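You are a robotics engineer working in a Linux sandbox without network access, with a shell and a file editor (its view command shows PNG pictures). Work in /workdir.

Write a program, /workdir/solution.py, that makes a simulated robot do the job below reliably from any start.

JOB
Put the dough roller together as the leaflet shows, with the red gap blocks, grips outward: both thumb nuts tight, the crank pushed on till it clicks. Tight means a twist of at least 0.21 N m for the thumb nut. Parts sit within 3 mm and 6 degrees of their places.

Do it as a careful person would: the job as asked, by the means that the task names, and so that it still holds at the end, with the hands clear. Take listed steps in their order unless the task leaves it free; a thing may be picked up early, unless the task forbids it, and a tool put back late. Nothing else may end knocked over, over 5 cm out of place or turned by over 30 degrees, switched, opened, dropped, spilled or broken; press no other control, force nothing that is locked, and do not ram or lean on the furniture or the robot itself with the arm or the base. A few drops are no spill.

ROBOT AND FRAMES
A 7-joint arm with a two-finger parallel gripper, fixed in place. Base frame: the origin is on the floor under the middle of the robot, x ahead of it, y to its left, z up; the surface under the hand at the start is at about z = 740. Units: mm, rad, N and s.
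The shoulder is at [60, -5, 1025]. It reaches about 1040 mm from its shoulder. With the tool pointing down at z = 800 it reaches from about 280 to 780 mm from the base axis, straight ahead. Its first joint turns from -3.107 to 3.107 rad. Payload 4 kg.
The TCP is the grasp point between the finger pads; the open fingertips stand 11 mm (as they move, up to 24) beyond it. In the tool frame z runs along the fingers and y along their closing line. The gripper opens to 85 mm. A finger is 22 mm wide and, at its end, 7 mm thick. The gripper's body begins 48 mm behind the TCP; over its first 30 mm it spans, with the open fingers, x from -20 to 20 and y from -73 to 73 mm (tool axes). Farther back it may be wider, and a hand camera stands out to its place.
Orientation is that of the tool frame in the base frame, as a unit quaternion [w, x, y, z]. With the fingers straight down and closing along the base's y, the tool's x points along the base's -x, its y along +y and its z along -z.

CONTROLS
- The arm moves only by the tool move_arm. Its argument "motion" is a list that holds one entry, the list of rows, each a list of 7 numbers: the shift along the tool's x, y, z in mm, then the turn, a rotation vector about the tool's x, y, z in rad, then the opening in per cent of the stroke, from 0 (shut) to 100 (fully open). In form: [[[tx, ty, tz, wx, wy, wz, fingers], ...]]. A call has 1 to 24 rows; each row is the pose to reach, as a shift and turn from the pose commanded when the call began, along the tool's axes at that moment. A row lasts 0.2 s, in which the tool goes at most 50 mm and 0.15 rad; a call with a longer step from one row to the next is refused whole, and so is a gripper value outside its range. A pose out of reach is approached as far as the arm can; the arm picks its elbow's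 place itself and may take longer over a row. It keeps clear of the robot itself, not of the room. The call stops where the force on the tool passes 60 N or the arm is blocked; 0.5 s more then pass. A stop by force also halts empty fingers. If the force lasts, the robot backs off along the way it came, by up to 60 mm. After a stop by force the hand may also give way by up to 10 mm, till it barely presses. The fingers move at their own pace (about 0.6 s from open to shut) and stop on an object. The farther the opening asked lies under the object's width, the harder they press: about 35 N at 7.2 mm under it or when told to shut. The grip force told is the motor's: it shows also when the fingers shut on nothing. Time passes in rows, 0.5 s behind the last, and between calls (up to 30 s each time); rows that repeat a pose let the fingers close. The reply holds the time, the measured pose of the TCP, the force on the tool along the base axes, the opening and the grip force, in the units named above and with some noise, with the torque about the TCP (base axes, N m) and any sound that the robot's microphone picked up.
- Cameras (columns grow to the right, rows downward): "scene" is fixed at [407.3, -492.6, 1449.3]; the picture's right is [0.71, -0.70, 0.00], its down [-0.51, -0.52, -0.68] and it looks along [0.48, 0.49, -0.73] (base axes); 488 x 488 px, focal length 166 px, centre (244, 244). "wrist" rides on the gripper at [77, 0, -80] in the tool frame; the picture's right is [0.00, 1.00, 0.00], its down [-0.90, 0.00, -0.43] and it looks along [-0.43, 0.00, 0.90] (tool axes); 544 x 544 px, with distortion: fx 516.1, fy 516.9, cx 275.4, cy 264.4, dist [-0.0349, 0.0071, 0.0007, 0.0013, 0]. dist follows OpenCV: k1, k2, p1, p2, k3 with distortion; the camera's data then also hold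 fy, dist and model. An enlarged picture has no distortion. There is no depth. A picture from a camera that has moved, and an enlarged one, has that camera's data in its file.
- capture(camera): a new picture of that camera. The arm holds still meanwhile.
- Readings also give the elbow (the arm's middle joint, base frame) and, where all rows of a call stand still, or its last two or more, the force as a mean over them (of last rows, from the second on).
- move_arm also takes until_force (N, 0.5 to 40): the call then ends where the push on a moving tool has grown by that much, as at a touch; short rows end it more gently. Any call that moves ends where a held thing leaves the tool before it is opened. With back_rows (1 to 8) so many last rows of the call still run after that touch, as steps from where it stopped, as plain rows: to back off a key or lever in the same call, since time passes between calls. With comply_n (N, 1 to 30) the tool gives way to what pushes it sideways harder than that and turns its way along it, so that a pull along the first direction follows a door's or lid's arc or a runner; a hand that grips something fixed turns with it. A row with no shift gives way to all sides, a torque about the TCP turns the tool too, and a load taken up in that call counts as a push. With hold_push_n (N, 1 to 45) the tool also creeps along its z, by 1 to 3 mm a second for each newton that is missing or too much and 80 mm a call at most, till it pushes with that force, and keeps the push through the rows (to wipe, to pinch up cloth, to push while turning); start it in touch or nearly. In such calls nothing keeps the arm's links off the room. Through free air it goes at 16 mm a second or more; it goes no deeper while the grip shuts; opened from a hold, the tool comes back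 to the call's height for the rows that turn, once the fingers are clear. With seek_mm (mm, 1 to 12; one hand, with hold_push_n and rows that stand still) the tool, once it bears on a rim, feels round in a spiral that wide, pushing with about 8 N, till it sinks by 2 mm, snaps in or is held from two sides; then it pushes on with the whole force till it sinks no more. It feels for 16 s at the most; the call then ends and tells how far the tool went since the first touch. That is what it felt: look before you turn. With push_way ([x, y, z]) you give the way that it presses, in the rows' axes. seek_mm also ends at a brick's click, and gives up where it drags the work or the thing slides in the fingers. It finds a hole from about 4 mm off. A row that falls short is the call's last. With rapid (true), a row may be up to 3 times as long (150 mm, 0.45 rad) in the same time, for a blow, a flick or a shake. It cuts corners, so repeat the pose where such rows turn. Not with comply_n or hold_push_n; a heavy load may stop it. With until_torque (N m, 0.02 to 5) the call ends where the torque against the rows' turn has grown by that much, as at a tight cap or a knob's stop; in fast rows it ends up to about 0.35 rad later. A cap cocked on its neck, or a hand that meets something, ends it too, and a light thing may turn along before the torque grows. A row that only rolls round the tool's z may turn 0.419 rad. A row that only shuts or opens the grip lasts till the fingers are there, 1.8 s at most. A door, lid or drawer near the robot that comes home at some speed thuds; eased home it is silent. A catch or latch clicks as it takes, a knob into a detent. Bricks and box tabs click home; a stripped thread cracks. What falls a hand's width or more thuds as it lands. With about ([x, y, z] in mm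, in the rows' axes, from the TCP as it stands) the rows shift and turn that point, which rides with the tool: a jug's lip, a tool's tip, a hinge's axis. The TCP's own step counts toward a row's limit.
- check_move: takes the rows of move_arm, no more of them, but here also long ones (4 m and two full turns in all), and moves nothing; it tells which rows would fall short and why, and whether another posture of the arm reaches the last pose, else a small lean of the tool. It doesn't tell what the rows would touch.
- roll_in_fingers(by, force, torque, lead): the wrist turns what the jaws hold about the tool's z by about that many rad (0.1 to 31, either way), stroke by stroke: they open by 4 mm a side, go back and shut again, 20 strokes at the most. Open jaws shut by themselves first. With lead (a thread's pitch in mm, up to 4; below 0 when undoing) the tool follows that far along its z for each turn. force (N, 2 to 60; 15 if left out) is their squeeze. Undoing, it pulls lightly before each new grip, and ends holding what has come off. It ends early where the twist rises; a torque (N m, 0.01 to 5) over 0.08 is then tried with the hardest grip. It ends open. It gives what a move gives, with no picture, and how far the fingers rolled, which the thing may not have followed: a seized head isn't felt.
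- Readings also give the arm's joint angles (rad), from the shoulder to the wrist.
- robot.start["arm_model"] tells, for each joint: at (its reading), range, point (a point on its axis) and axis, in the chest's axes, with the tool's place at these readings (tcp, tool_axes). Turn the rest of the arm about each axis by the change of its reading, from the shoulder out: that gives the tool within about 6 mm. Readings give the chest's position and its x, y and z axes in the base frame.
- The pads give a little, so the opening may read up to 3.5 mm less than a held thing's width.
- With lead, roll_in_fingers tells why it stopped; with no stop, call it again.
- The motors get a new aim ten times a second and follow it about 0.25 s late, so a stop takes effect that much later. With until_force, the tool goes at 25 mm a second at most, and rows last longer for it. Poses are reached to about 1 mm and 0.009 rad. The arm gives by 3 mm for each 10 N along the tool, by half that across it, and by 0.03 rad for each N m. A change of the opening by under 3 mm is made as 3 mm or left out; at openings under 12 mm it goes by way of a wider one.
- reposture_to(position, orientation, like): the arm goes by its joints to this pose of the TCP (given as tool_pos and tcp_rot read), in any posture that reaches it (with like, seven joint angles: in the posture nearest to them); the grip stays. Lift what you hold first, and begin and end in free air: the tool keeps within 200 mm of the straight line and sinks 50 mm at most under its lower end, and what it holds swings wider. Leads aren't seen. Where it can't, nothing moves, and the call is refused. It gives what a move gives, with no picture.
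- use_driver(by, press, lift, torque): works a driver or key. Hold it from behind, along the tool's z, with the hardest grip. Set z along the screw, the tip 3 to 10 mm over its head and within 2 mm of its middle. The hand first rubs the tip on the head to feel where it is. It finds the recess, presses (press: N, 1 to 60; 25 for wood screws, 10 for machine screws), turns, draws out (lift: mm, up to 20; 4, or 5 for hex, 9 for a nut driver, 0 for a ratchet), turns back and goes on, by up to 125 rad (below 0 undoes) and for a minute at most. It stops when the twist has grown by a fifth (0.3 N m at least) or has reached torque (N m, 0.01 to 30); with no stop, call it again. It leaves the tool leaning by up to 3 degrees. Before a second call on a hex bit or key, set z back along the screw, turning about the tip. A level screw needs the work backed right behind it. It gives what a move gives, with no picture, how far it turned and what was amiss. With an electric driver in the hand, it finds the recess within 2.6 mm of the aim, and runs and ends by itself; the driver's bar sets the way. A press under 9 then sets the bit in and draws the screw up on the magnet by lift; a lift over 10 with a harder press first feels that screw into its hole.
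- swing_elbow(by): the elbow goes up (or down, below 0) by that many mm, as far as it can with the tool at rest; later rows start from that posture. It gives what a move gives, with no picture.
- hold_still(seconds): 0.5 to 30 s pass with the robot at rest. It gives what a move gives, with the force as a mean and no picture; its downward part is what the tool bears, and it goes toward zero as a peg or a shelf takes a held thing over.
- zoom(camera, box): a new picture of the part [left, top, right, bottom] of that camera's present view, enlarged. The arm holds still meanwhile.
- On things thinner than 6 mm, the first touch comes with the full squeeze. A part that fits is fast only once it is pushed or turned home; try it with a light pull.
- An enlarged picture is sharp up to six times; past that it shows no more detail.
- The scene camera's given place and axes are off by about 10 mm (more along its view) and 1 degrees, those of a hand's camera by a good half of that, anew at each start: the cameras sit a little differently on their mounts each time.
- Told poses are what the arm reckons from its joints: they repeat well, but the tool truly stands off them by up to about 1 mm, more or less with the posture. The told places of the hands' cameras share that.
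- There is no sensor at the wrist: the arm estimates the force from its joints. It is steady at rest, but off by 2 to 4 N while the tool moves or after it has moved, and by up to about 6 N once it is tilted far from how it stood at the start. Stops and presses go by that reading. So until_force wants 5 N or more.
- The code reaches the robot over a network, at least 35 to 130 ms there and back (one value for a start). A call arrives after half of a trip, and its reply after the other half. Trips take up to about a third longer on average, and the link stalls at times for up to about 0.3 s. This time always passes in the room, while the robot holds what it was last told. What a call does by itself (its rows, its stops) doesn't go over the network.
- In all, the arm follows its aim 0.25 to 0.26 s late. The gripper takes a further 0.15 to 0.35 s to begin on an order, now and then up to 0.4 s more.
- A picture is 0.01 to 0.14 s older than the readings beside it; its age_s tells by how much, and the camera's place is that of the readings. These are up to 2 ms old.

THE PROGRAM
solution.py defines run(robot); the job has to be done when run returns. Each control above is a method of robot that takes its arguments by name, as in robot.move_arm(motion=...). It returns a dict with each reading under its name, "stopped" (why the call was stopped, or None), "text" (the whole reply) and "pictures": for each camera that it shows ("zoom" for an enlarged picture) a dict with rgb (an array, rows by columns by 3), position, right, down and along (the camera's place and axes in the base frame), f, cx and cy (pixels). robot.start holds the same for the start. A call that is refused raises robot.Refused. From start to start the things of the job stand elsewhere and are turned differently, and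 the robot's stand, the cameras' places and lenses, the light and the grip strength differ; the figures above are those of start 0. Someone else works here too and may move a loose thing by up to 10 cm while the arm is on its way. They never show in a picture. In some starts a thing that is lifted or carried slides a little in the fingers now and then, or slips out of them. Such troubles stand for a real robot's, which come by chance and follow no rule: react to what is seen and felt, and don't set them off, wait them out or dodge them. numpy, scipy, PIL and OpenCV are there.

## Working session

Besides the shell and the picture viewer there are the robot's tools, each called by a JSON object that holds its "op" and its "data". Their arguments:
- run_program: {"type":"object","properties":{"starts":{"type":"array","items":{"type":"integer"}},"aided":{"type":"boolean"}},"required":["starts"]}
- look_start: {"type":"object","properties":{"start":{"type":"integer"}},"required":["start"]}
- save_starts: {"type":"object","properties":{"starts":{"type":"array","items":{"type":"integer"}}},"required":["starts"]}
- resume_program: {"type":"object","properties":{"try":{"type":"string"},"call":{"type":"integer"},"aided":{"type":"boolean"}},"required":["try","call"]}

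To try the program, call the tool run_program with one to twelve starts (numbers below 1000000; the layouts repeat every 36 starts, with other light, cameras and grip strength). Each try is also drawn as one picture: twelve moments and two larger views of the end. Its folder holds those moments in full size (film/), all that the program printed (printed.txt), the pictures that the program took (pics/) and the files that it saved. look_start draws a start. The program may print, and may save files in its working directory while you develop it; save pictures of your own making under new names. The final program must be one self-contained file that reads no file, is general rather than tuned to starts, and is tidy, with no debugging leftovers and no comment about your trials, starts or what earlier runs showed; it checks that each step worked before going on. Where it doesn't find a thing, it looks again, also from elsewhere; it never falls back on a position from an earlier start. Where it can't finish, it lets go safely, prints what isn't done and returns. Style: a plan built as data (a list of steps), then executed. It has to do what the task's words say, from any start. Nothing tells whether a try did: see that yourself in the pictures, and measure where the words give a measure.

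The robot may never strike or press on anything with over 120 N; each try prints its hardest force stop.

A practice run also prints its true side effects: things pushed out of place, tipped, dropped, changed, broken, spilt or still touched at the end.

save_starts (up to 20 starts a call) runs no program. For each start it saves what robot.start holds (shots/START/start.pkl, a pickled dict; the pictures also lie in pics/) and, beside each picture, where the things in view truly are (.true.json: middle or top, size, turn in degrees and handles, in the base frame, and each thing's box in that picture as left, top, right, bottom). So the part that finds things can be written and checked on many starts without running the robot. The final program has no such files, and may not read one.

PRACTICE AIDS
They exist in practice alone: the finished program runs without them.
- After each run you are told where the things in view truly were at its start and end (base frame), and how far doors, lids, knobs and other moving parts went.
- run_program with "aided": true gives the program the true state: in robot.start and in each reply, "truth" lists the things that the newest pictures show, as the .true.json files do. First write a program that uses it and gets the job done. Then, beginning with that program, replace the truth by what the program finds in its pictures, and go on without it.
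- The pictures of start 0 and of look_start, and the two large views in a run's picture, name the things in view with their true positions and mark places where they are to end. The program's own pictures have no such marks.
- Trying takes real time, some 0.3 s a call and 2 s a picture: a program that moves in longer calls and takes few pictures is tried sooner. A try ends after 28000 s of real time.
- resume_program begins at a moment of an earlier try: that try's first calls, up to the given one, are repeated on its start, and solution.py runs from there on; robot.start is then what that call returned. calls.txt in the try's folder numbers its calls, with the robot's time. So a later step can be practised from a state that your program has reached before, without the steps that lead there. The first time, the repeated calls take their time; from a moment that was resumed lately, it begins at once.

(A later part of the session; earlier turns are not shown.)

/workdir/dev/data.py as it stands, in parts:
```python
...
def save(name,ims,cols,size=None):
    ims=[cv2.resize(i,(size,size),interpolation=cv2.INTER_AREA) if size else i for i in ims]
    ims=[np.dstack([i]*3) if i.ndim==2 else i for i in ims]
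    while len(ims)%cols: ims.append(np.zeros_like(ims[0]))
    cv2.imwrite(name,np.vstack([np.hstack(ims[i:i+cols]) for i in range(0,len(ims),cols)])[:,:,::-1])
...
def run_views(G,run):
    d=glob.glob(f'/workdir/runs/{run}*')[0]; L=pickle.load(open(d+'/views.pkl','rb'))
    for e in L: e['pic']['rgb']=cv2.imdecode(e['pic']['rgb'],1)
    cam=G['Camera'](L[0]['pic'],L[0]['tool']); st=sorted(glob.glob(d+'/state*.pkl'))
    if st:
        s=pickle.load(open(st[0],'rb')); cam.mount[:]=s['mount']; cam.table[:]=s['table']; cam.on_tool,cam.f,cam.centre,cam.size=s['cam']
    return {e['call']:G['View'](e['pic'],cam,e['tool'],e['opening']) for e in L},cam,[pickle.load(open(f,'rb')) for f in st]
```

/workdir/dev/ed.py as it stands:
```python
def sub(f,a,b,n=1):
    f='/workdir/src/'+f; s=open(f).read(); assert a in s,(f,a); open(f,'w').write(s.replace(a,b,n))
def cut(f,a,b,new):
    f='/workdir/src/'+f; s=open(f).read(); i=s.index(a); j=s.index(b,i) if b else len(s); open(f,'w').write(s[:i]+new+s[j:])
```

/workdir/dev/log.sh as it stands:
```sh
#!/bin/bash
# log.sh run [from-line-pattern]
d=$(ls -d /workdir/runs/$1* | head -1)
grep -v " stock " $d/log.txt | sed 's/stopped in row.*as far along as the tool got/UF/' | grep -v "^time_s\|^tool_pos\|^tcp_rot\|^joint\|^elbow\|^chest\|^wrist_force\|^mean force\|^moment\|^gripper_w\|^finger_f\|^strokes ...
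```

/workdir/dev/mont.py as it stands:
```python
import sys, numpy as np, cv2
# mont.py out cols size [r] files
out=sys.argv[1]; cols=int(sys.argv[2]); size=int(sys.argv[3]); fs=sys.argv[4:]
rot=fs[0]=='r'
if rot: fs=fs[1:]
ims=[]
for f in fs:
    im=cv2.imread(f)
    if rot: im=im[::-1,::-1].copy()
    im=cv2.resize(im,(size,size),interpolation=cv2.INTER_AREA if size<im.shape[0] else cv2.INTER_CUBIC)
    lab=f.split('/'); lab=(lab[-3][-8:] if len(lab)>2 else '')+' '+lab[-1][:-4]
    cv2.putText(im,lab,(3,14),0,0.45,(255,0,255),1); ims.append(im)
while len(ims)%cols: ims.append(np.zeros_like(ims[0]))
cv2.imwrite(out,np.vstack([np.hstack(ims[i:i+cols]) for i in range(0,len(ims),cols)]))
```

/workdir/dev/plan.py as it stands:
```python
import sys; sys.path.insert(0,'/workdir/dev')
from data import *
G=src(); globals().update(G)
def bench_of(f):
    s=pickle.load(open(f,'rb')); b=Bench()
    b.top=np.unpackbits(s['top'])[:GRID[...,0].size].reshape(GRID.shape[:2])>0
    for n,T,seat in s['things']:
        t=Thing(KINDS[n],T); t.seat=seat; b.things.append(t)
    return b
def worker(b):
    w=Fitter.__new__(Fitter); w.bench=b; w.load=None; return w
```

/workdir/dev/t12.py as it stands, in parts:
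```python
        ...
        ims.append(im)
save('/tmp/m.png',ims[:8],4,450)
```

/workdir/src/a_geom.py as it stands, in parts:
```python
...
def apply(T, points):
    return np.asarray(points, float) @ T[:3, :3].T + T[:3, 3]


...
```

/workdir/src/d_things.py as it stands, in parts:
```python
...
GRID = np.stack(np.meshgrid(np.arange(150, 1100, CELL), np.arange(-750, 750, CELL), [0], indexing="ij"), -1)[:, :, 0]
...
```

```bash
cd /workdir
dev/log.sh 019_start0 | tail -n +10 | head -24; echo; dev/log.sh 019_start2 | sed -n '/STEP feed/,$p' | head -30; echo; for s in 1 4 9 13 15 32; do echo "== $s"; W=170 dev/log.sh 019_start$s | grep "TROUBLE\|slid\|find a\|new hold\|SOUND\|site [^1]\|site 1[0-9]\|width 32"; done
```

```text
  56    98s c39 fed in 0.88 [0.4 1.0 5.3] None
  65   108s c40 frame 0.63 [-0.3 0.3 0.6 | 0.0 0.0 -0.2]
  65   108s c40 at seat? steel roller 0.70 0.51 0.71
  65   108s c40 STEP red gap block into its slot, grip outward, crank side
  71   116s c43 inspect red block 0.77 <557.3 123.4 750.6 yaw170 tilt90>
  74   116s c83 plan red block site 22 width 32 cost 9.00 5.96 2.04 lean 4.08 0.00 roll 68.74 -70.39 early 2 open 50 50 tries 0
  78   151s c83 before grasp 0.80 [-0.9 -0.0 0.2 | -0.1 -0.2 -0.3]
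  82   158s c83 gripped 32.50 34.70 [0.2 -0.5 0.9]
  83   159s c83 lifted 32.50 [0.7 0.9 -1.3]
  88   164s c84 in hand 0.75 [0.1 0.2 0.4 | 0.1 0.3 -0.0]
  89   166s c84 fed in -1.44 [1.0 -0.6 1.0] None
  97   175s c84 TROUBLE stopped in row 12: the force on the tool passed its limit at 63 N (the readings are from after the stop) <346.3 467.2 908.1 yaw79 tilt170>
  99   176s c84 TROUBLE stopped in row 2: the force on the tool passed its limit at 65 N (the readings are from after the stop) <352.8 462.5 910.9 yaw82 tilt174>
 101   177s c84 TROUBLE stopped in row 2: the force on the tool passed its limit at 65 N (the readings are from after the stop) <352.1 464.1 911.7 yaw82 tilt172>
 103   178s c84 TROUBLE stopped in row 2: the force on the tool passed its limit at 65 N (the readings are from after the stop) <349.6 462.8 913.8 yaw82 tilt173>
 105   180s c84 TROUBLE stopped in row 2: the force on the tool passed its limit at 63 N (the readings are from after the stop) <351.1 463.0 914.8 yaw83 tilt173>
 107   181s c84 TROUBLE stopped in row 2: the force on the tool passed its limit at 65 N (the readings are from after the stop) <351.8 463.7 914.0 yaw83 tilt174>
 109   182s c84 TROUBLE stopped in row 2: the force on the tool passed its limit at 63 N (the readings are from after the stop) <350.3 464.0 913.7 yaw83 tilt173>
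 111   183s c84 TROUBLE stopped in row 2: the force on the tool passed its limit at 65 N (the readings are from after the stop) <348.6 463.3 914.5 yaw83 tilt173>

 310   792s c102 STEP feed table into its sockets
 316   801s c104 inspect feed table 0.24 <492.3 -431.6 750.5 yaw20 tilt0>
 325   813s c109 find again feed table 0.61 <498.5 -406.2 753.5 yaw20 tilt68>
 325   813s c165 find askew feed table 0.61 <498.5 -406.2 753.5 yaw20 tilt68>
 331   849s c167 inspect feed table 0.74 <498.5 -406.4 753.4 yaw20 tilt68>
 334   849s c178 plan feed table site 22 width 4.60 cost 0.10 3.01 2.01 lean 2.21 1.50 roll -29.33 -58.39 early 2 open 22.60 22.60 tries 0
 337   865s c178 before grasp 0.67 [0.3 -0.1 -0.0 | -0.6 -0.1 0.2]
 341   873s c178 gripped 5.10 37.50 [0.0 -0.9 3.4]
 342   874s c178 lifted 4.80 [-0.5 -0.8 0.2]
 348   885s c178 in hand 0.62 [-0.5 -0.1 0.0 | -0.2 -0.3 -0.5]
 349   886s c178 fed in -0.31 [0.0 0.1 1.4] None
 357   897s c178 TROUBLE a pose was out of reach <430.2 406.4 921.1 yaw75 tilt178>
 359   898s c178 TROUBLE a pose was out of reach <430.0 407.0 920.3 yaw74 tilt178>
 361   898s c178 TROUBLE a pose was out of reach <429.9 406.9 920.4 yaw74 tilt178>
 363   899s c178 TROUBLE a pose was out of reach <429.9 407.0 920.3 yaw74 tilt178>
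 365   900s c178 TROUBLE a pose was out of reach <429.9 407.0 920.3 yaw74 tilt178>
 367   901s c178 TROUBLE a pose was out of reach <429.9 407.0 920.3 yaw74 tilt178>
 369   902s c178 TROUBLE a pose was out of reach <429.9 407.0 920.3 yaw74 tilt178>
 371   903s c179 TROUBLE a pose was out of reach <429.9 407.0 920.3 yaw74 tilt178>

== 1
  74   121s c42 plan red block site 1 width 32 cost 5.00 8.47 9.60 lean 10.95 9.92 roll 36.70 -8.99 early 10 open 41 50 tries 0
 122   187s c48 slid? 0.83 [-3.8 0.2 10.6 | 0.6 -15.3 0.0]
 122   187s c48 new hold 4.70
 345   800s c93 plan feed table site 16 width 4.60 cost 0.10 3.77 2.01 lean 1.81 1.50 roll -103.59 -21.81 early 2 open 22.60 22.60 tries 3
 354   830s c93 TROUBLE the feed table didn't come along <596.8 -436.3 840.7 yaw-143 tilt178>
 372   840s c108 plan feed table site 16 width 4.60 cost 0.10 3.78 2.01 lean 2.13 1.50 roll -103.76 -21.81 early 2 open 22.60 22.60 tries 3
 453   958s c124 SOUND ['heard: snap']
== 4
  89   147s c50 slid? 0.42 [-13.4 -0.2 14.4 | -0.6 -2.6 0.2]
 119   188s c56 TROUBLE the fingers missed the red block <673.9 360.7 840.5 yaw-68 tilt161>
 134   205s c59 find again red block 0.74 <686.0 340.4 749.1 yaw-67 tilt1>
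 157   234s c64 slid? 0.46 [-4.2 0.1 6.7 | 0.3 -2.6 -0.1]
 157   234s c64 new hold 2.54
 162   237s c64 slid? 0.40 [-1.2 -0.0 1.4 | -0.0 -0.9 0.0]
 166   241s c65 slid? 0.43 [-1.8 0.1 -4.5 | 0.2 -8.2 -0.0]
 201   289s c73 slid? 0.59 [1.0 0.3 -7.5 | -0.0 -1.4 0.0]
 201   289s c73 new hold 2.01
 206   292s c74 slid? 0.55 [0.2 0.5 -1.2 | -0.0 -0.2 0.1]
 210   296s c74 slid? 0.62 [0.5 0.3 -2.5 | 0.0 -0.6 0.0]
 242   323s c74 TROUBLE the wooden roller doesn't go in <541.2 -4.3 873.4 yaw58 tilt177>
 417   900s c102 SOUND ['heard: snap']
== 9
  82   142s c56 TROUBLE the hand met something on its way to the red block <631.5 -119.0 839.8 yaw-111 tilt162>
  92   148s c60 plan red block site 1 width 32 cost 15.00 13.93 10.24 lean 0.85 0.04 roll -10.10 -0.20 early 10 open 41 50 tries 0
 172   258s c73 slid? 0.50 [-3.7 -0.2 -10.7 | 0.0 -2.0 -0.5]
 172   258s c73 new hold 3.07
 177   261s c73 slid? 0.56 [8.6 0.2 -1.5 | 0.0 -1.1 -0.2]
 181   265s c74 slid? 0.53 [2.3 -0.1 0.8 | -0.1 3.1 -1.0]
 217   313s c78 slid? 0.32 [-1.7 0.0 5.9 | 0.2 -3.2 -0.2]
 251   357s c85 slid? 0.45 [-12.7 -0.2 14.4 | -0.3 -9.1 0.0]
 251   357s c85 new hold None
 251   357s c85 TROUBLE the thumb nut can't be brought to its place <660.3 9.1 923.0 yaw10 tilt180>
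 256   364s c86 slid? 0.43 [4.8 -0.1 -7.8 | -0.2 -15.1 -0.0]
 256   364s c86 new hold 3.46
 261   367s c86 slid? 0.41 [13.8 -0.2 -13.0 | -0.2 29.8 -0.0]
 285   400s c90 TROUBLE stopped in row 18: the held thing left the tool <659.7 9.6 943.1 yaw10 tilt180>
 310   429s c92 find again thumb nut 0 None
 310   429s c96 find askew thumb nut 0.75 <631.1 112.7 759.5 yaw36 tilt41>
 320   442s c136 plan thumb nut site 20 width 29.50 cost 13.00 12.01 3.00 lean 37.48 20.00 roll -46.46 37.60 early 2 open 47.50 47.50 tries 0
 332   490s c136 TROUBLE stopped in row 5: the held thing left the tool <421.2 363.0 806.6 yaw67 tilt160>
 344   501s c177 plan thumb nut site 12 width 29.50 cost 7.00 15.47 10.73 lean 41.87 50.00 roll -141.86 -58.59 early 2 open 47.50 47.50 tries 0
 347   534s c178 TROUBLE the thumb nut is no longer where it was <416.6 276.6 809.3 yaw-126 tilt138>
 356   541s c220 plan thumb nut site 12 width 29.50 cost 7.00 12.14 10.73 lean 40.78 50.00 roll -145.23 -58.59 early 2 open 47.50 47.50 tries 0
 370   599s c221 slid? 0.54 [3.2 0.2 5.1 | 0.3 21.1 0.1]
 433   858s c229 slid? 0.51 [-0.1 0.2 -0.1 | 0.3 -0.2 0.0]
 456  1061s c244 plan feed table site 16 width 4.60 cost 0.00 3.66 3.16 lean 12.88 21.50 roll -28.01 58.18 early 2 open 22.60 22.60 tries 0
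 545  1182s c254 SOUND ['heard: snap']
== 13
  88   145s c84 slid? 0.49 [-1.2 0.0 0.2 | 0.1 1.5 -0.0]
 122   192s c89 slid? 0.35 [1.9 0.1 -5.0 | 0.5 -4.5 -0.2]
 126   195s c90 slid? 0.39 [-1.2 -0.0 0.3 | -0.1 -5.2 0.0]
 130   198s c90 slid? 0.47 [-0.1 0.1 0.7 | 0.2 -3.8 -0.0]
 134   201s c90 slid? 0.44 [-6.0 -0.0 5.2 | -0.1 -3.4 0.0]
 138   204s c91 slid? 0.45 [1.4 -0.0 -2.3 | -0.1 3.1 0.0]
 238   327s c109 slid? 0.65 [-1.1 0.3 2.8 | 0.6 -2.8 -0.0]
 303   750s c130 find again feed table 0.54 <714.7 442.5 751.7 yaw-94 tilt3>
 303   750s c155 find askew feed table 0.54 <714.7 442.5 751.7 yaw-94 tilt3>
 327   814s c160 slid? 0.80 [3.8 0.1 1.1 | 0.5 3.0 0.5]
 362   859s c166 SOUND ['heard: snap']
== 15
 120   184s c52 slid? 0.36 [-2.8 0.0 -2.8 | 0.2 -17.8 -0.0]
 244   500s c103 plan thumb nut site 2 width 29.50 cost 7.00 5.59 3.48 lean 19.47 20.00 roll 10.85 -38.35 early 2 open 47.50 47.50 tries 0
 397   922s c121 SOUND ['heard: snap']
== 32
  54    98s c36 slid? 0.86 [-4.7 -0.1 3.0 | 0.0 -0.1 -0.3]
  54    98s c37 new hold 2.49
  79   123s c80 plan red block site 6 width 19.80 cost 31.00 4.97 2.56 lean 25.42 15.00 roll 89.74 -23.38 early 2 open 37.80 37.80 tries 0
 108   191s c86 TROUBLE the red block is no longer where it was <541.8 81.5 832.5 yaw-19 tilt160>
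 123   207s c90 find again red block 0.67 <490.4 46.4 743.0 yaw140 tilt1>
 165   258s c100 plan red block site 1 width 32 cost 5.00 3.61 9.60 lean 9.60 9.97 roll -90.86 -57.94 early 10 open 50 50 tries 0
 265   396s c159 plan thumb nut site 2 width 29.50 cost 7.00 4.30 5.21 lean 15.05 30.00 roll -55.97 -33.15 early 2 open 47.50 47.50 tries 0
 328   689s c215 plan thumb nut site 2 width 29.50 cost 7.00 5.03 2.34 lean 10.52 10.00 roll -10.72 -47.82 early 2 open 47.50 47.50 tries 0
 341   738s c216 slid? 0.50 [-0.2 -0.2 -0.1 | -0.3 0.2 -0.0]
 368   774s c221 slid? 0.47 [-3.7 -0.2 2.7 | -0.4 -18.2 0.0]
 458  1089s c236 slid? 0.57 [-2.7 0.1 3.6 | 0.3 3.7 -0.4]
 464  1096s c236 SOUND ['heard: snap']
```

View /workdir/runs/019_start0/film.png

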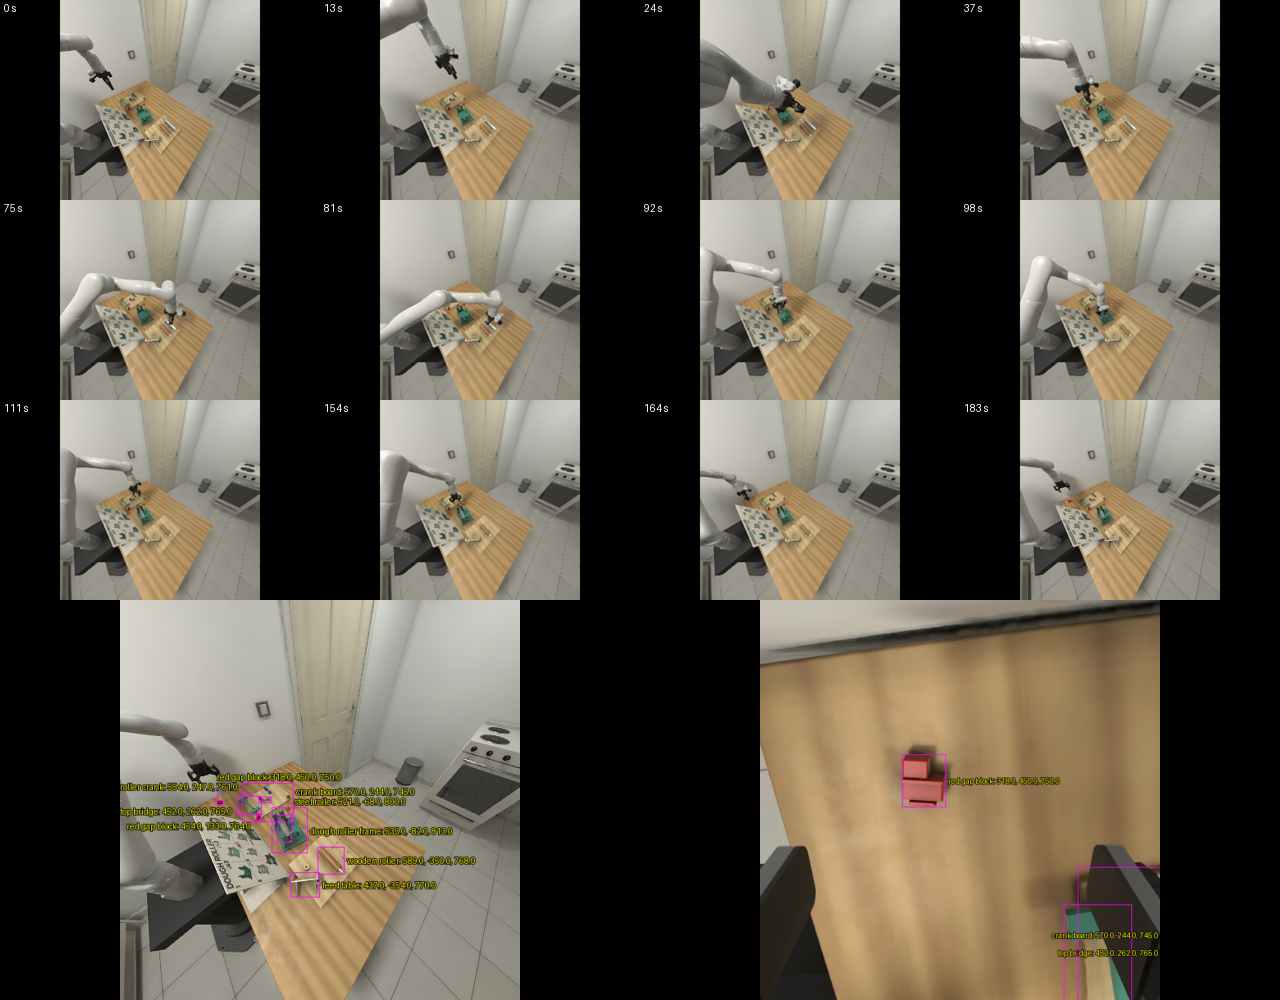

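```bash
cd /workdir; sed -n '350,359p' runs/019_start2/replies.txt | cut -c1-620; cat > dev/t15.py <<'E'
from plan import *
import glob
ims=[]
for d in sorted(glob.glob('/workdir/runs/01[89]_*')):
    b=bench_of(sorted(glob.glob(d+'/state*.pkl'))[0])
    im=cv2.resize(np.dstack([b.top.astype(np.uint8)*90]*3),None,fx=2,fy=2,interpolation=cv2.INTER_NEAREST)
    for t in b.things:
        p=apply(t.pose,t.shape.corners); q=np.c_[(p[:,1]+750)/4,(p[:,0]-150)/4].astype(np.int32)
        cv2.polylines(im,[cv2.convexHull(q)],True,(255,255,0),1)
    im=np.ascontiguousarray(im[::-1,::-1]); P=GRID[b.top]
    cv2.putText(im,f"{d.split('/')[-1]} x{P[:,0].min()}..{P[:,0].max()} y{P[:,1].min()}..{P[:,1].max()}",(4,14),0,0.45,(255,255,255))
    ims.append(im)
save('/tmp/m.png',ims,4)
E
cd dev; python t15.py; cd ..; python dev/mont.py /tmp/n.png 4 400 runs/019_start4/ov0089.jpg runs/019_start4/ov0157.jpg runs/019_start4/ov0162.jpg runs/019_start4/ov0201.jpg runs/019_start4/ov0206.jpg runs/019_start9/ov0172.jpg runs/019_start9/ov0177.jpg runs/019_start9/ov0217.jpg runs/019_start9/ov0251.jpg runs/019_start9/ov0256.jpg runs/019_start13/ov0122.jpg runs/019_start15/ov0120.jpg
```

```text
350 move_arm {} time_s: 888.0 | tool_pos: [449.5, 426.9, 811.5] | tcp_rot: [-0.003, 0.996, -0.092, 0.015] | wrist_force: [-0.4, 0.6, 2.2] | mean force: [-0.29, 0.45, 2.07] | moment: [-0.1, -0.04, 0.08] | gripper_width: 22.8 | finger_force: 0.0 | joint angles: [0.946, 0.848, 0.199, 1.351, -0.159, 0.934, -0.908] | elbow: [249.0, 254.1, 1302.1] | joints allow a turn about the tool's z of: [2.618, -4.712] | chest position: [-0.0, -0.1, 1024.8] | chest axes: [[1.0, 0.0, 0.0], [0.0, 1.0, 0.0], [0.0, 0.0, 1.0]]
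351 move_arm {} time_s: 889.6 | tool_pos: [447.6, 427.3, 866.5] | tcp_rot: [-0.003, 0.996, -0.092, 0.015] | wrist_force: [-0.2, 1.0, 1.7] | moment: [-0.13, 0.01, -0.1] | gripper_width: 22.8 | finger_force: 0.1 | joint angles: [0.953, 0.773, 0.208, 1.304, -0.143, 1.054, -0.922] | elbow: [235.0, 237.0, 1324.9] | joints allow a turn about the tool's z of: [2.618, -4.712] | chest position: [-0.0, -0.1, 1024.8] | chest axes: [[1.0, 0.0, 0.0], [0.0, 1.0, 0.0], [0.0, 0.0, 1.0]]
352 move_arm {} time_s: 891.6 | tool_pos: [447.5, 424.7, 865.1] | tcp_rot: [-0.001, 0.996, -0.092, 0.015] | wrist_force: [-1.0, -3.5, 0.4] | mean force: [-0.61, -1.17, 1.13] | moment: [0.07, 0.0, 0.12] | gripper_width: 84.7 | finger_force: 0.0 | joint angles: [0.951, 0.775, 0.208, 1.309, -0.143, 1.052, -0.918] | elbow: [236.0, 237.1, 1325.0] | joints allow a turn about the tool's z of: [2.618, -4.712] | chest position: [-0.0, -0.2, 1024.8] | chest axes: [[1.0, 0.0, 0.0], [0.0, 1.0, 0.0001], [0.0, -0.0001, 1.0]]
353 check_move {} every row is in reach
354 move_arm {} time_s: 893.4 | tool_pos: [453.9, 368.2, 922.5] | tcp_rot: [0.0, 0.994, -0.113, 0.002] | wrist_force: [-1.2, -0.7, 1.4] | moment: [0.03, 0.07, -0.07] | gripper_width: 85.1 | finger_force: 0.0 | joint angles: [0.876, 0.644, 0.218, 1.36, -0.14, 1.148, -0.869] | elbow: [227.1, 190.9, 1359.7] | joints allow a turn about the tool's z of: [2.793, -4.712] | chest position: [-0.0, -0.1, 1024.8] | chest axes: [[1.0, 0.0, 0.0], [0.0, 1.0, 0.0], [0.0, 0.0, 1.0]]
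355 zoom {'camera': 'wrist', 'box': [76.9288146206448, 68.9914025367035, 469.5839078609401, 461.6464957769988]} 
356 check_move {} every row is in reach
357 move_arm {} time_s: 896.6 | tool_pos: [430.2, 406.4, 921.1] | tcp_rot: [-0.018, 0.795, 0.606, 0.002] | wrist_force: [7.4, -17.8, 2.2] | moment: [1.83, 0.96, -0.89] | gripper_width: 85.1 | finger_force: 0.1 | joint angles: [0.721, 0.674, -0.164, 1.314, 0.075, 1.152, 0.422] | elbow: [259.9, 169.1, 1354.1] | joints allow a turn about the tool's z of: [4.189, -3.142] | chest position: [0.2, -0.6, 1024.8] | chest axes: [[1.0, 0.0, -0.0002], [0.0, 1.0, 0.0005], [0.0002, -0.0005, 1.0]]
358 check_move {} every row is in reach
359 move_arm {} time_s: 897.5 | tool_pos: [430.0, 407.0, 920.3] | tcp_rot: [-0.02, 0.796, 0.605, 0.003] | wrist_force: [7.3, -16.9, 1.1] | mean force: [7.3, -16.97, 1.01] | moment: [1.79, 0.82, -0.79] | gripper_width: 85.1 | finger_force: 0.0 | joint angles: [0.719, 0.672, -0.166, 1.319, 0.072, 1.143, 0.422] | elbow: [260.0, 168.0, 1355.0] | joints allow a turn about the tool's z of: [4.189, -3.142] | chest position: [0.2, -0.5, 1024.8] | chest axes: [[1.0, 0.0, -0.0003], [0.0, 1.0, 0.0005], [0.0003, -0.0005, 1.0]]
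```

View /tmp/m.png

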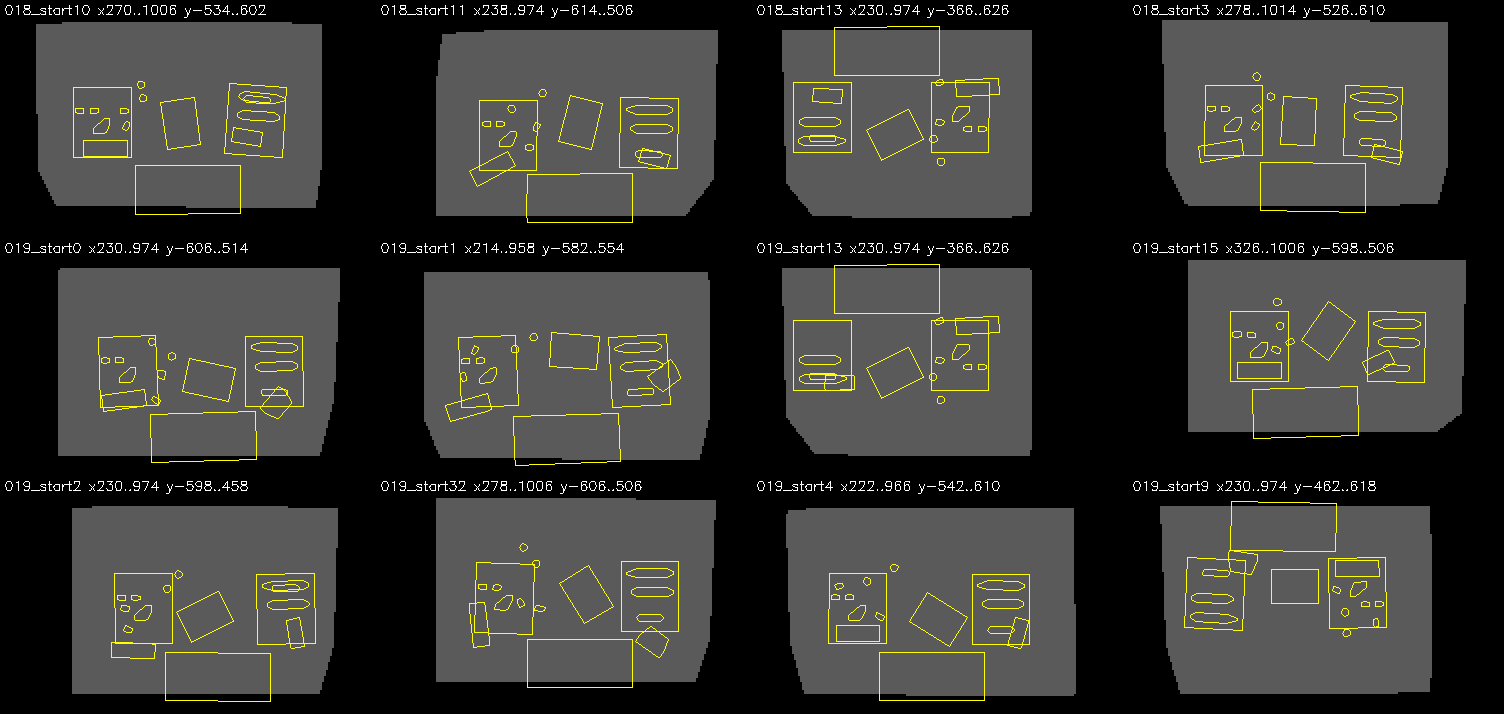

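View /tmp/n.png

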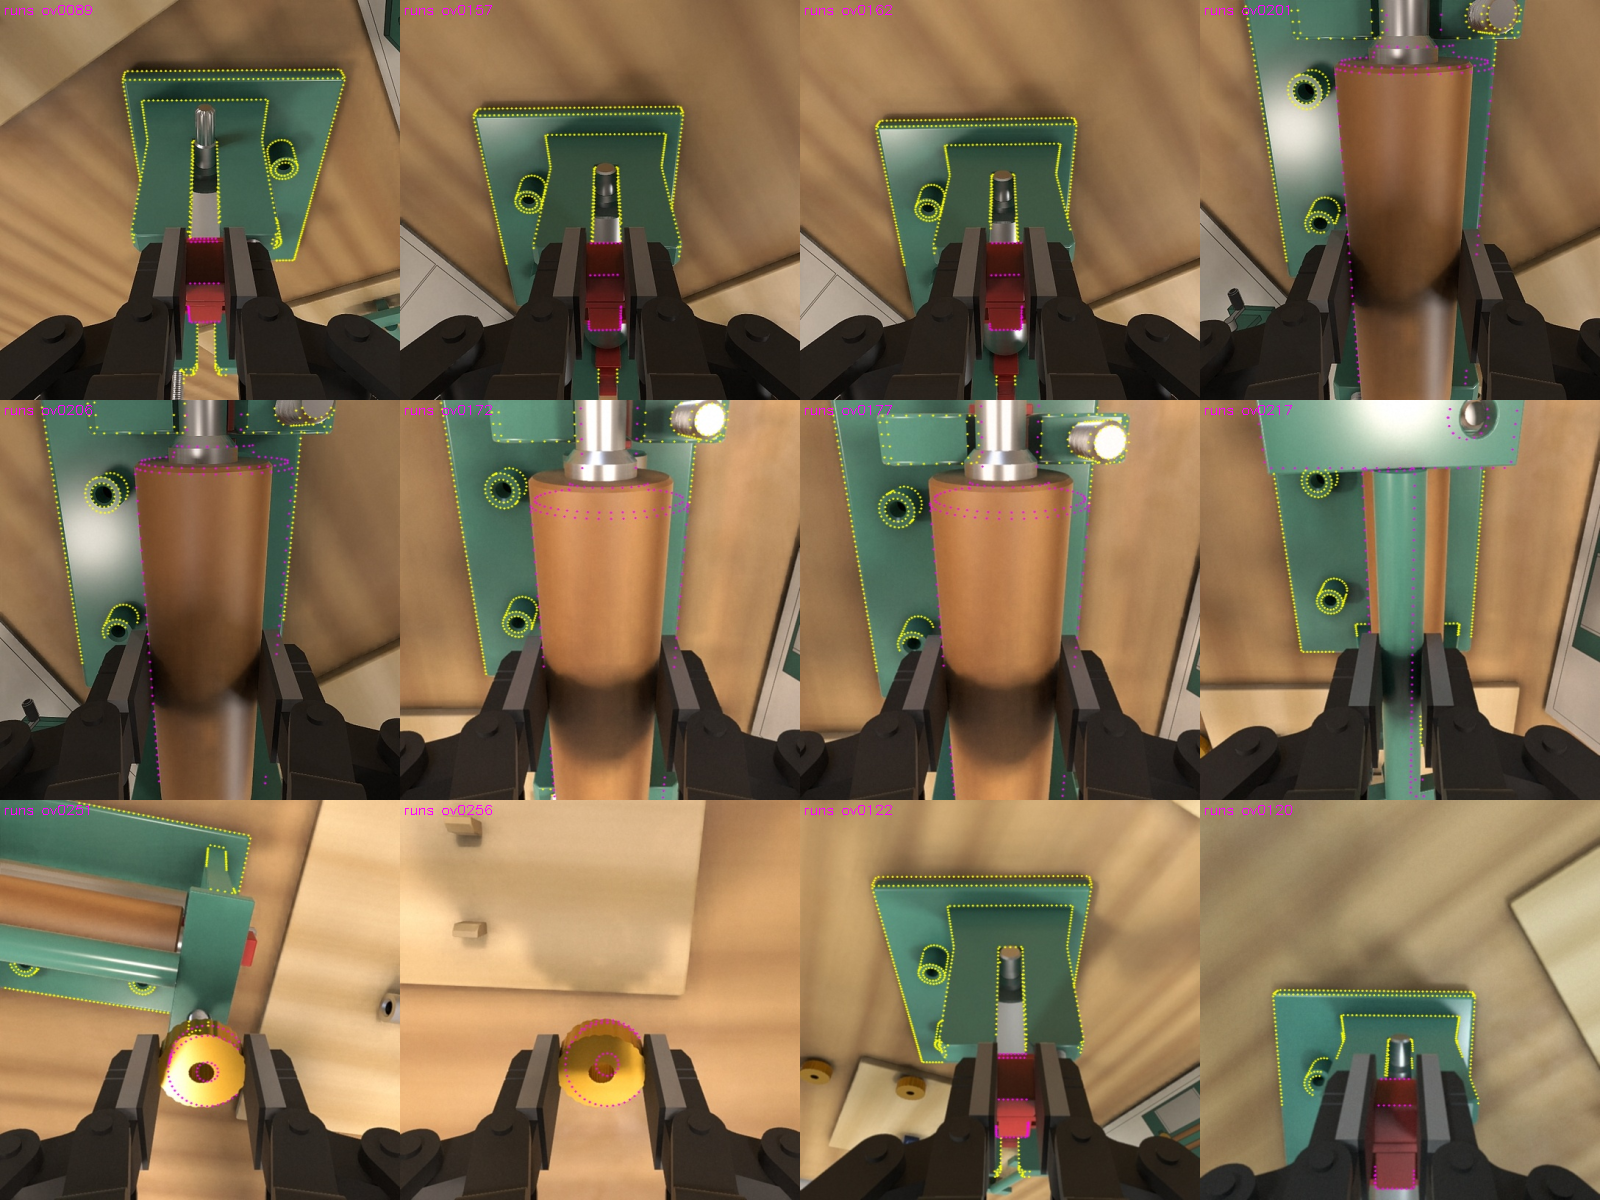

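```bash
cd /workdir; dev/log.sh 019_start9 | sed -n '1,60p' | cut -c1-170; sed -n '161,168p' runs/019_start9/replies.txt | cut -c1-250
```

```text
  32    49s c12 calibrated [-0.1 2.6 -3.0 | -0.3 0.1 0.0] 0.68
  32    49s c47 STEP steel roller into the slots
  38    85s c48 inspect steel roller 0.63 <536.2 419.5 767.5 yaw-92 tilt0>
  41    85s c50 plan steel roller site 1 width 36 cost 0.50 3.00 4.54 lean 0.05 9.99 roll 46.50 81.54 early 0 open 54 54 tries 0
  44    90s c50 before grasp 0.62 [0.2 -0.0 0.1 | -0.1 0.0 -0.1]
  48    97s c50 gripped 35.60 35.60 [-0.4 -0.7 2.2]
  49    98s c50 lifted 35.60 [-0.6 0.6 -3.8]
  54   104s c50 in hand 0.88 [-0.1 -0.6 -0.5 | 0.0 -0.1 -0.1]
  54   104s c50 frame 0.71 [0.1 -0.1 -0.1 | 0.0 -0.0 0.0]
  56   109s c51 fed in -0.51 [-1.5 0.8 0.8] None
  65   119s c51 frame 0.68 [0.1 -0.1 -0.3 | 0.0 0.0 -0.0]
  65   119s c51 at seat? steel roller 0.78 0.42 0.36
  65   119s c51 STEP red gap block into its slot, grip outward, crank side
  71   125s c54 inspect red block 0.84 <645.9 -80.9 749.6 yaw-111 tilt1>
  74   125s c56 plan red block site 1 width 14 cost 0.00 4.28 3.41 lean 18.86 20.04 roll -91.35 -78.30 early 0 open 32 32 tries 0
  78   136s c56 before grasp 0.88 [0.5 0.1 0.3 | -0.2 0.3 -0.1]
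  82   142s c56 TROUBLE the hand met something on its way to the red block <631.5 -119.0 839.8 yaw-111 tilt162>
  89   148s c58 inspect red block 0.84 <628.2 -102.9 750.1 yaw-110 tilt1>
  92   148s c60 plan red block site 1 width 32 cost 15.00 13.93 10.24 lean 0.85 0.04 roll -10.10 -0.20 early 10 open 41 50 tries 0
  95   154s c60 before grasp 0.86 [-0.0 -0.2 -0.0 | 0.2 0.1 -0.1]
  99   160s c60 gripped 32.40 36.00 [1.1 -0.4 2.5]
 100   162s c60 lifted 32.40 [0.5 0.9 1.2]
 105   166s c61 in hand 0.82 [-0.3 0.2 0.2 | 0.6 -0.1 0.1]
 105   166s c61 frame 0.70 [0.0 0.2 0.1 | -0.0 0.0 0.1]
 107   170s c61 fed in -0.79 [0.7 -0.7 2.6] None
 117   184s c61 frame 0.68 [-0.1 0.1 -0.0 | 0.0 0.0 -0.1]
 117   184s c61 at seat? red block 0.79 -0.05 1.61
 117   184s c61 STEP red gap block into its slot, grip outward, other side
 123   191s c64 inspect red block 0.84 <513.4 -237.3 749.9 yaw-170 tilt1>
 126   191s c66 plan red block site 1 width 14 cost 0.00 3.23 5.10 lean 9.57 9.95 roll 43.48 -111.18 early 0 open 32 32 tries 0
 129   198s c66 before grasp 0.89 [0.3 0.1 -0.0 | -0.1 0.2 0.1]
 133   204s c66 gripped 14.00 35.80 [-0.4 0.6 -0.2]
 134   206s c66 lifted 14.00 [1.7 -0.1 1.9]
 139   212s c66 in hand 0.86 [0.8 0.3 0.3 | 0.5 -0.0 0.1]
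 139   212s c66 frame 0.81 [0.1 -0.8 0.0 | 0.0 0.0 -0.3]
 141   217s c66 fed in -0.96 [2.7 -1.0 4.6] None
 150   230s c67 frame 0.71 [0.2 0.6 -0.1 | -0.0 0.0 0.3]
 150   230s c67 at seat? red block 0.64 -0.36 0.71
 150   230s c67 STEP wooden roller into the slots
 156   237s c68 inspect wooden roller 0.70 <611.5 416.3 767.4 yaw88 tilt0>
 159   237s c72 plan wooden roller site 1 width 36 cost 0.50 3.00 2.20 lean 0.05 0.10 roll 50.80 82.33 early 0 open 54 54 tries 0
 162   244s c72 before grasp 0.72 [-0.7 -0.1 -0.0 | -0.0 0.0 -0.0]
 166   251s c72 gripped 35.60 35.70 [1.5 -0.2 1.6]
 167   252s c72 lifted 35.60 [1.2 -0.6 -0.6]
 172   258s c73 in hand 0.24 [0.1 -0.1 0.1 | -0.0 -0.0 -0.7]
 172   258s c73 slid? 0.50 [-3.7 -0.2 -10.7 | 0.0 -2.0 -0.5]
 172   258s c73 frame 0.76 [-0.3 0.2 -0.1 | -0.0 -0.0 -0.0]
 172   258s c73 new hold 3.07
 177   261s c73 in hand 0.53 [0.5 0.0 -0.4 | -0.0 0.8 0.1]
 177   261s c73 slid? 0.56 [8.6 0.2 -1.5 | 0.0 -1.1 -0.2]
 177   261s c73 frame 0.74 [-0.1 -0.1 0.1 | -0.0 -0.0 -0.1]
 179   264s c74 fed in 25.32 [-0.3 -0.3 -0.2] UF
 181   265s c74 in hand 0.45 [1.0 -0.1 0.2 | -0.0 1.5 -0.9]
 181   265s c74 slid? 0.53 [2.3 -0.1 0.8 | -0.1 3.1 -1.0]
 183   268s c74 fed in 11.24 [1.0 1.1 0.3] UF
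 184   270s c74 fed in 11.23 [3.9 1.4 0.5] UF
 194   282s c74 frame 0.74 [0.4 -0.1 0.2 | 0.0 -0.0 0.0]
 194   282s c74 at seat? wooden roller 0.65 0.61 0.46
 194   282s c74 STEP bridge onto the studs
 200   288s c76 inspect bridge 0.68 <731.4 -163.4 764.6 yaw-89 tilt0>
161 move_arm {} time_s: 243.9 | tool_pos: [610.2, 416.7, 835.6] | tcp_rot: [0.001, 0.718, 0.696, 0.002] | wrist_force: [-0.1, 0.8, 1.9] | moment: [-0.15, 0.07, -0.1] | gripper_width: 85.2 | finger_force: 0.1 | joint angles: [0.67, 1.127, 0.084, 0.635
162 zoom {'camera': 'wrist', 'box': [0.0, 0.0, 544.0, 544.0]} 
163 move_arm {} time_s: 245.2 | tool_pos: [609.3, 416.0, 834.4] | tcp_rot: [0.001, 0.719, 0.695, 0.001] | wrist_force: [-0.5, 0.0, 1.5] | moment: [0.04, -0.09, -0.15] | gripper_width: 54.4 | finger_force: 0.1 | joint angles: [0.67, 1.126, 0.084, 0.64
164 move_arm {} time_s: 246.2 | tool_pos: [609.3, 416.0, 834.5] | tcp_rot: [0.001, 0.719, 0.695, 0.001] | wrist_force: [-0.6, 0.0, 1.4] | mean force: [-0.49, 0.08, 1.55] | moment: [0.03, -0.09, -0.16] | gripper_width: 54.4 | finger_force: 0.0 | joint
165 move_arm {'until_force': 9} time_s: 249.0 | tool_pos: [609.0, 416.7, 779.6] | tcp_rot: [0.001, 0.719, 0.695, 0.001] | wrist_force: [0.9, -0.7, 2.2] | moment: [0.22, 0.21, 0.01] | gripper_width: 54.4 | finger_force: 0.2 | joint angles: [0.672, 1.1
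166 move_arm {} time_s: 250.9 | tool_pos: [609.4, 416.2, 779.6] | tcp_rot: [0.001, 0.719, 0.695, 0.001] | wrist_force: [1.5, -0.2, 1.6] | mean force: [1.15, -0.49, 1.94] | moment: [0.05, 0.23, 0.06] | gripper_width: 35.6 | finger_force: 35.7 | joint 
167 move_arm {'until_force': 22} time_s: 252.3 | tool_pos: [609.4, 416.3, 799.7] | tcp_rot: [0.002, 0.719, 0.695, 0.001] | wrist_force: [1.2, -0.6, -0.6] | moment: [0.13, 0.2, -0.32] | gripper_width: 35.6 | finger_force: 35.5 | joint angles: [0.681, 
168 check_move {} every row is in reach
```

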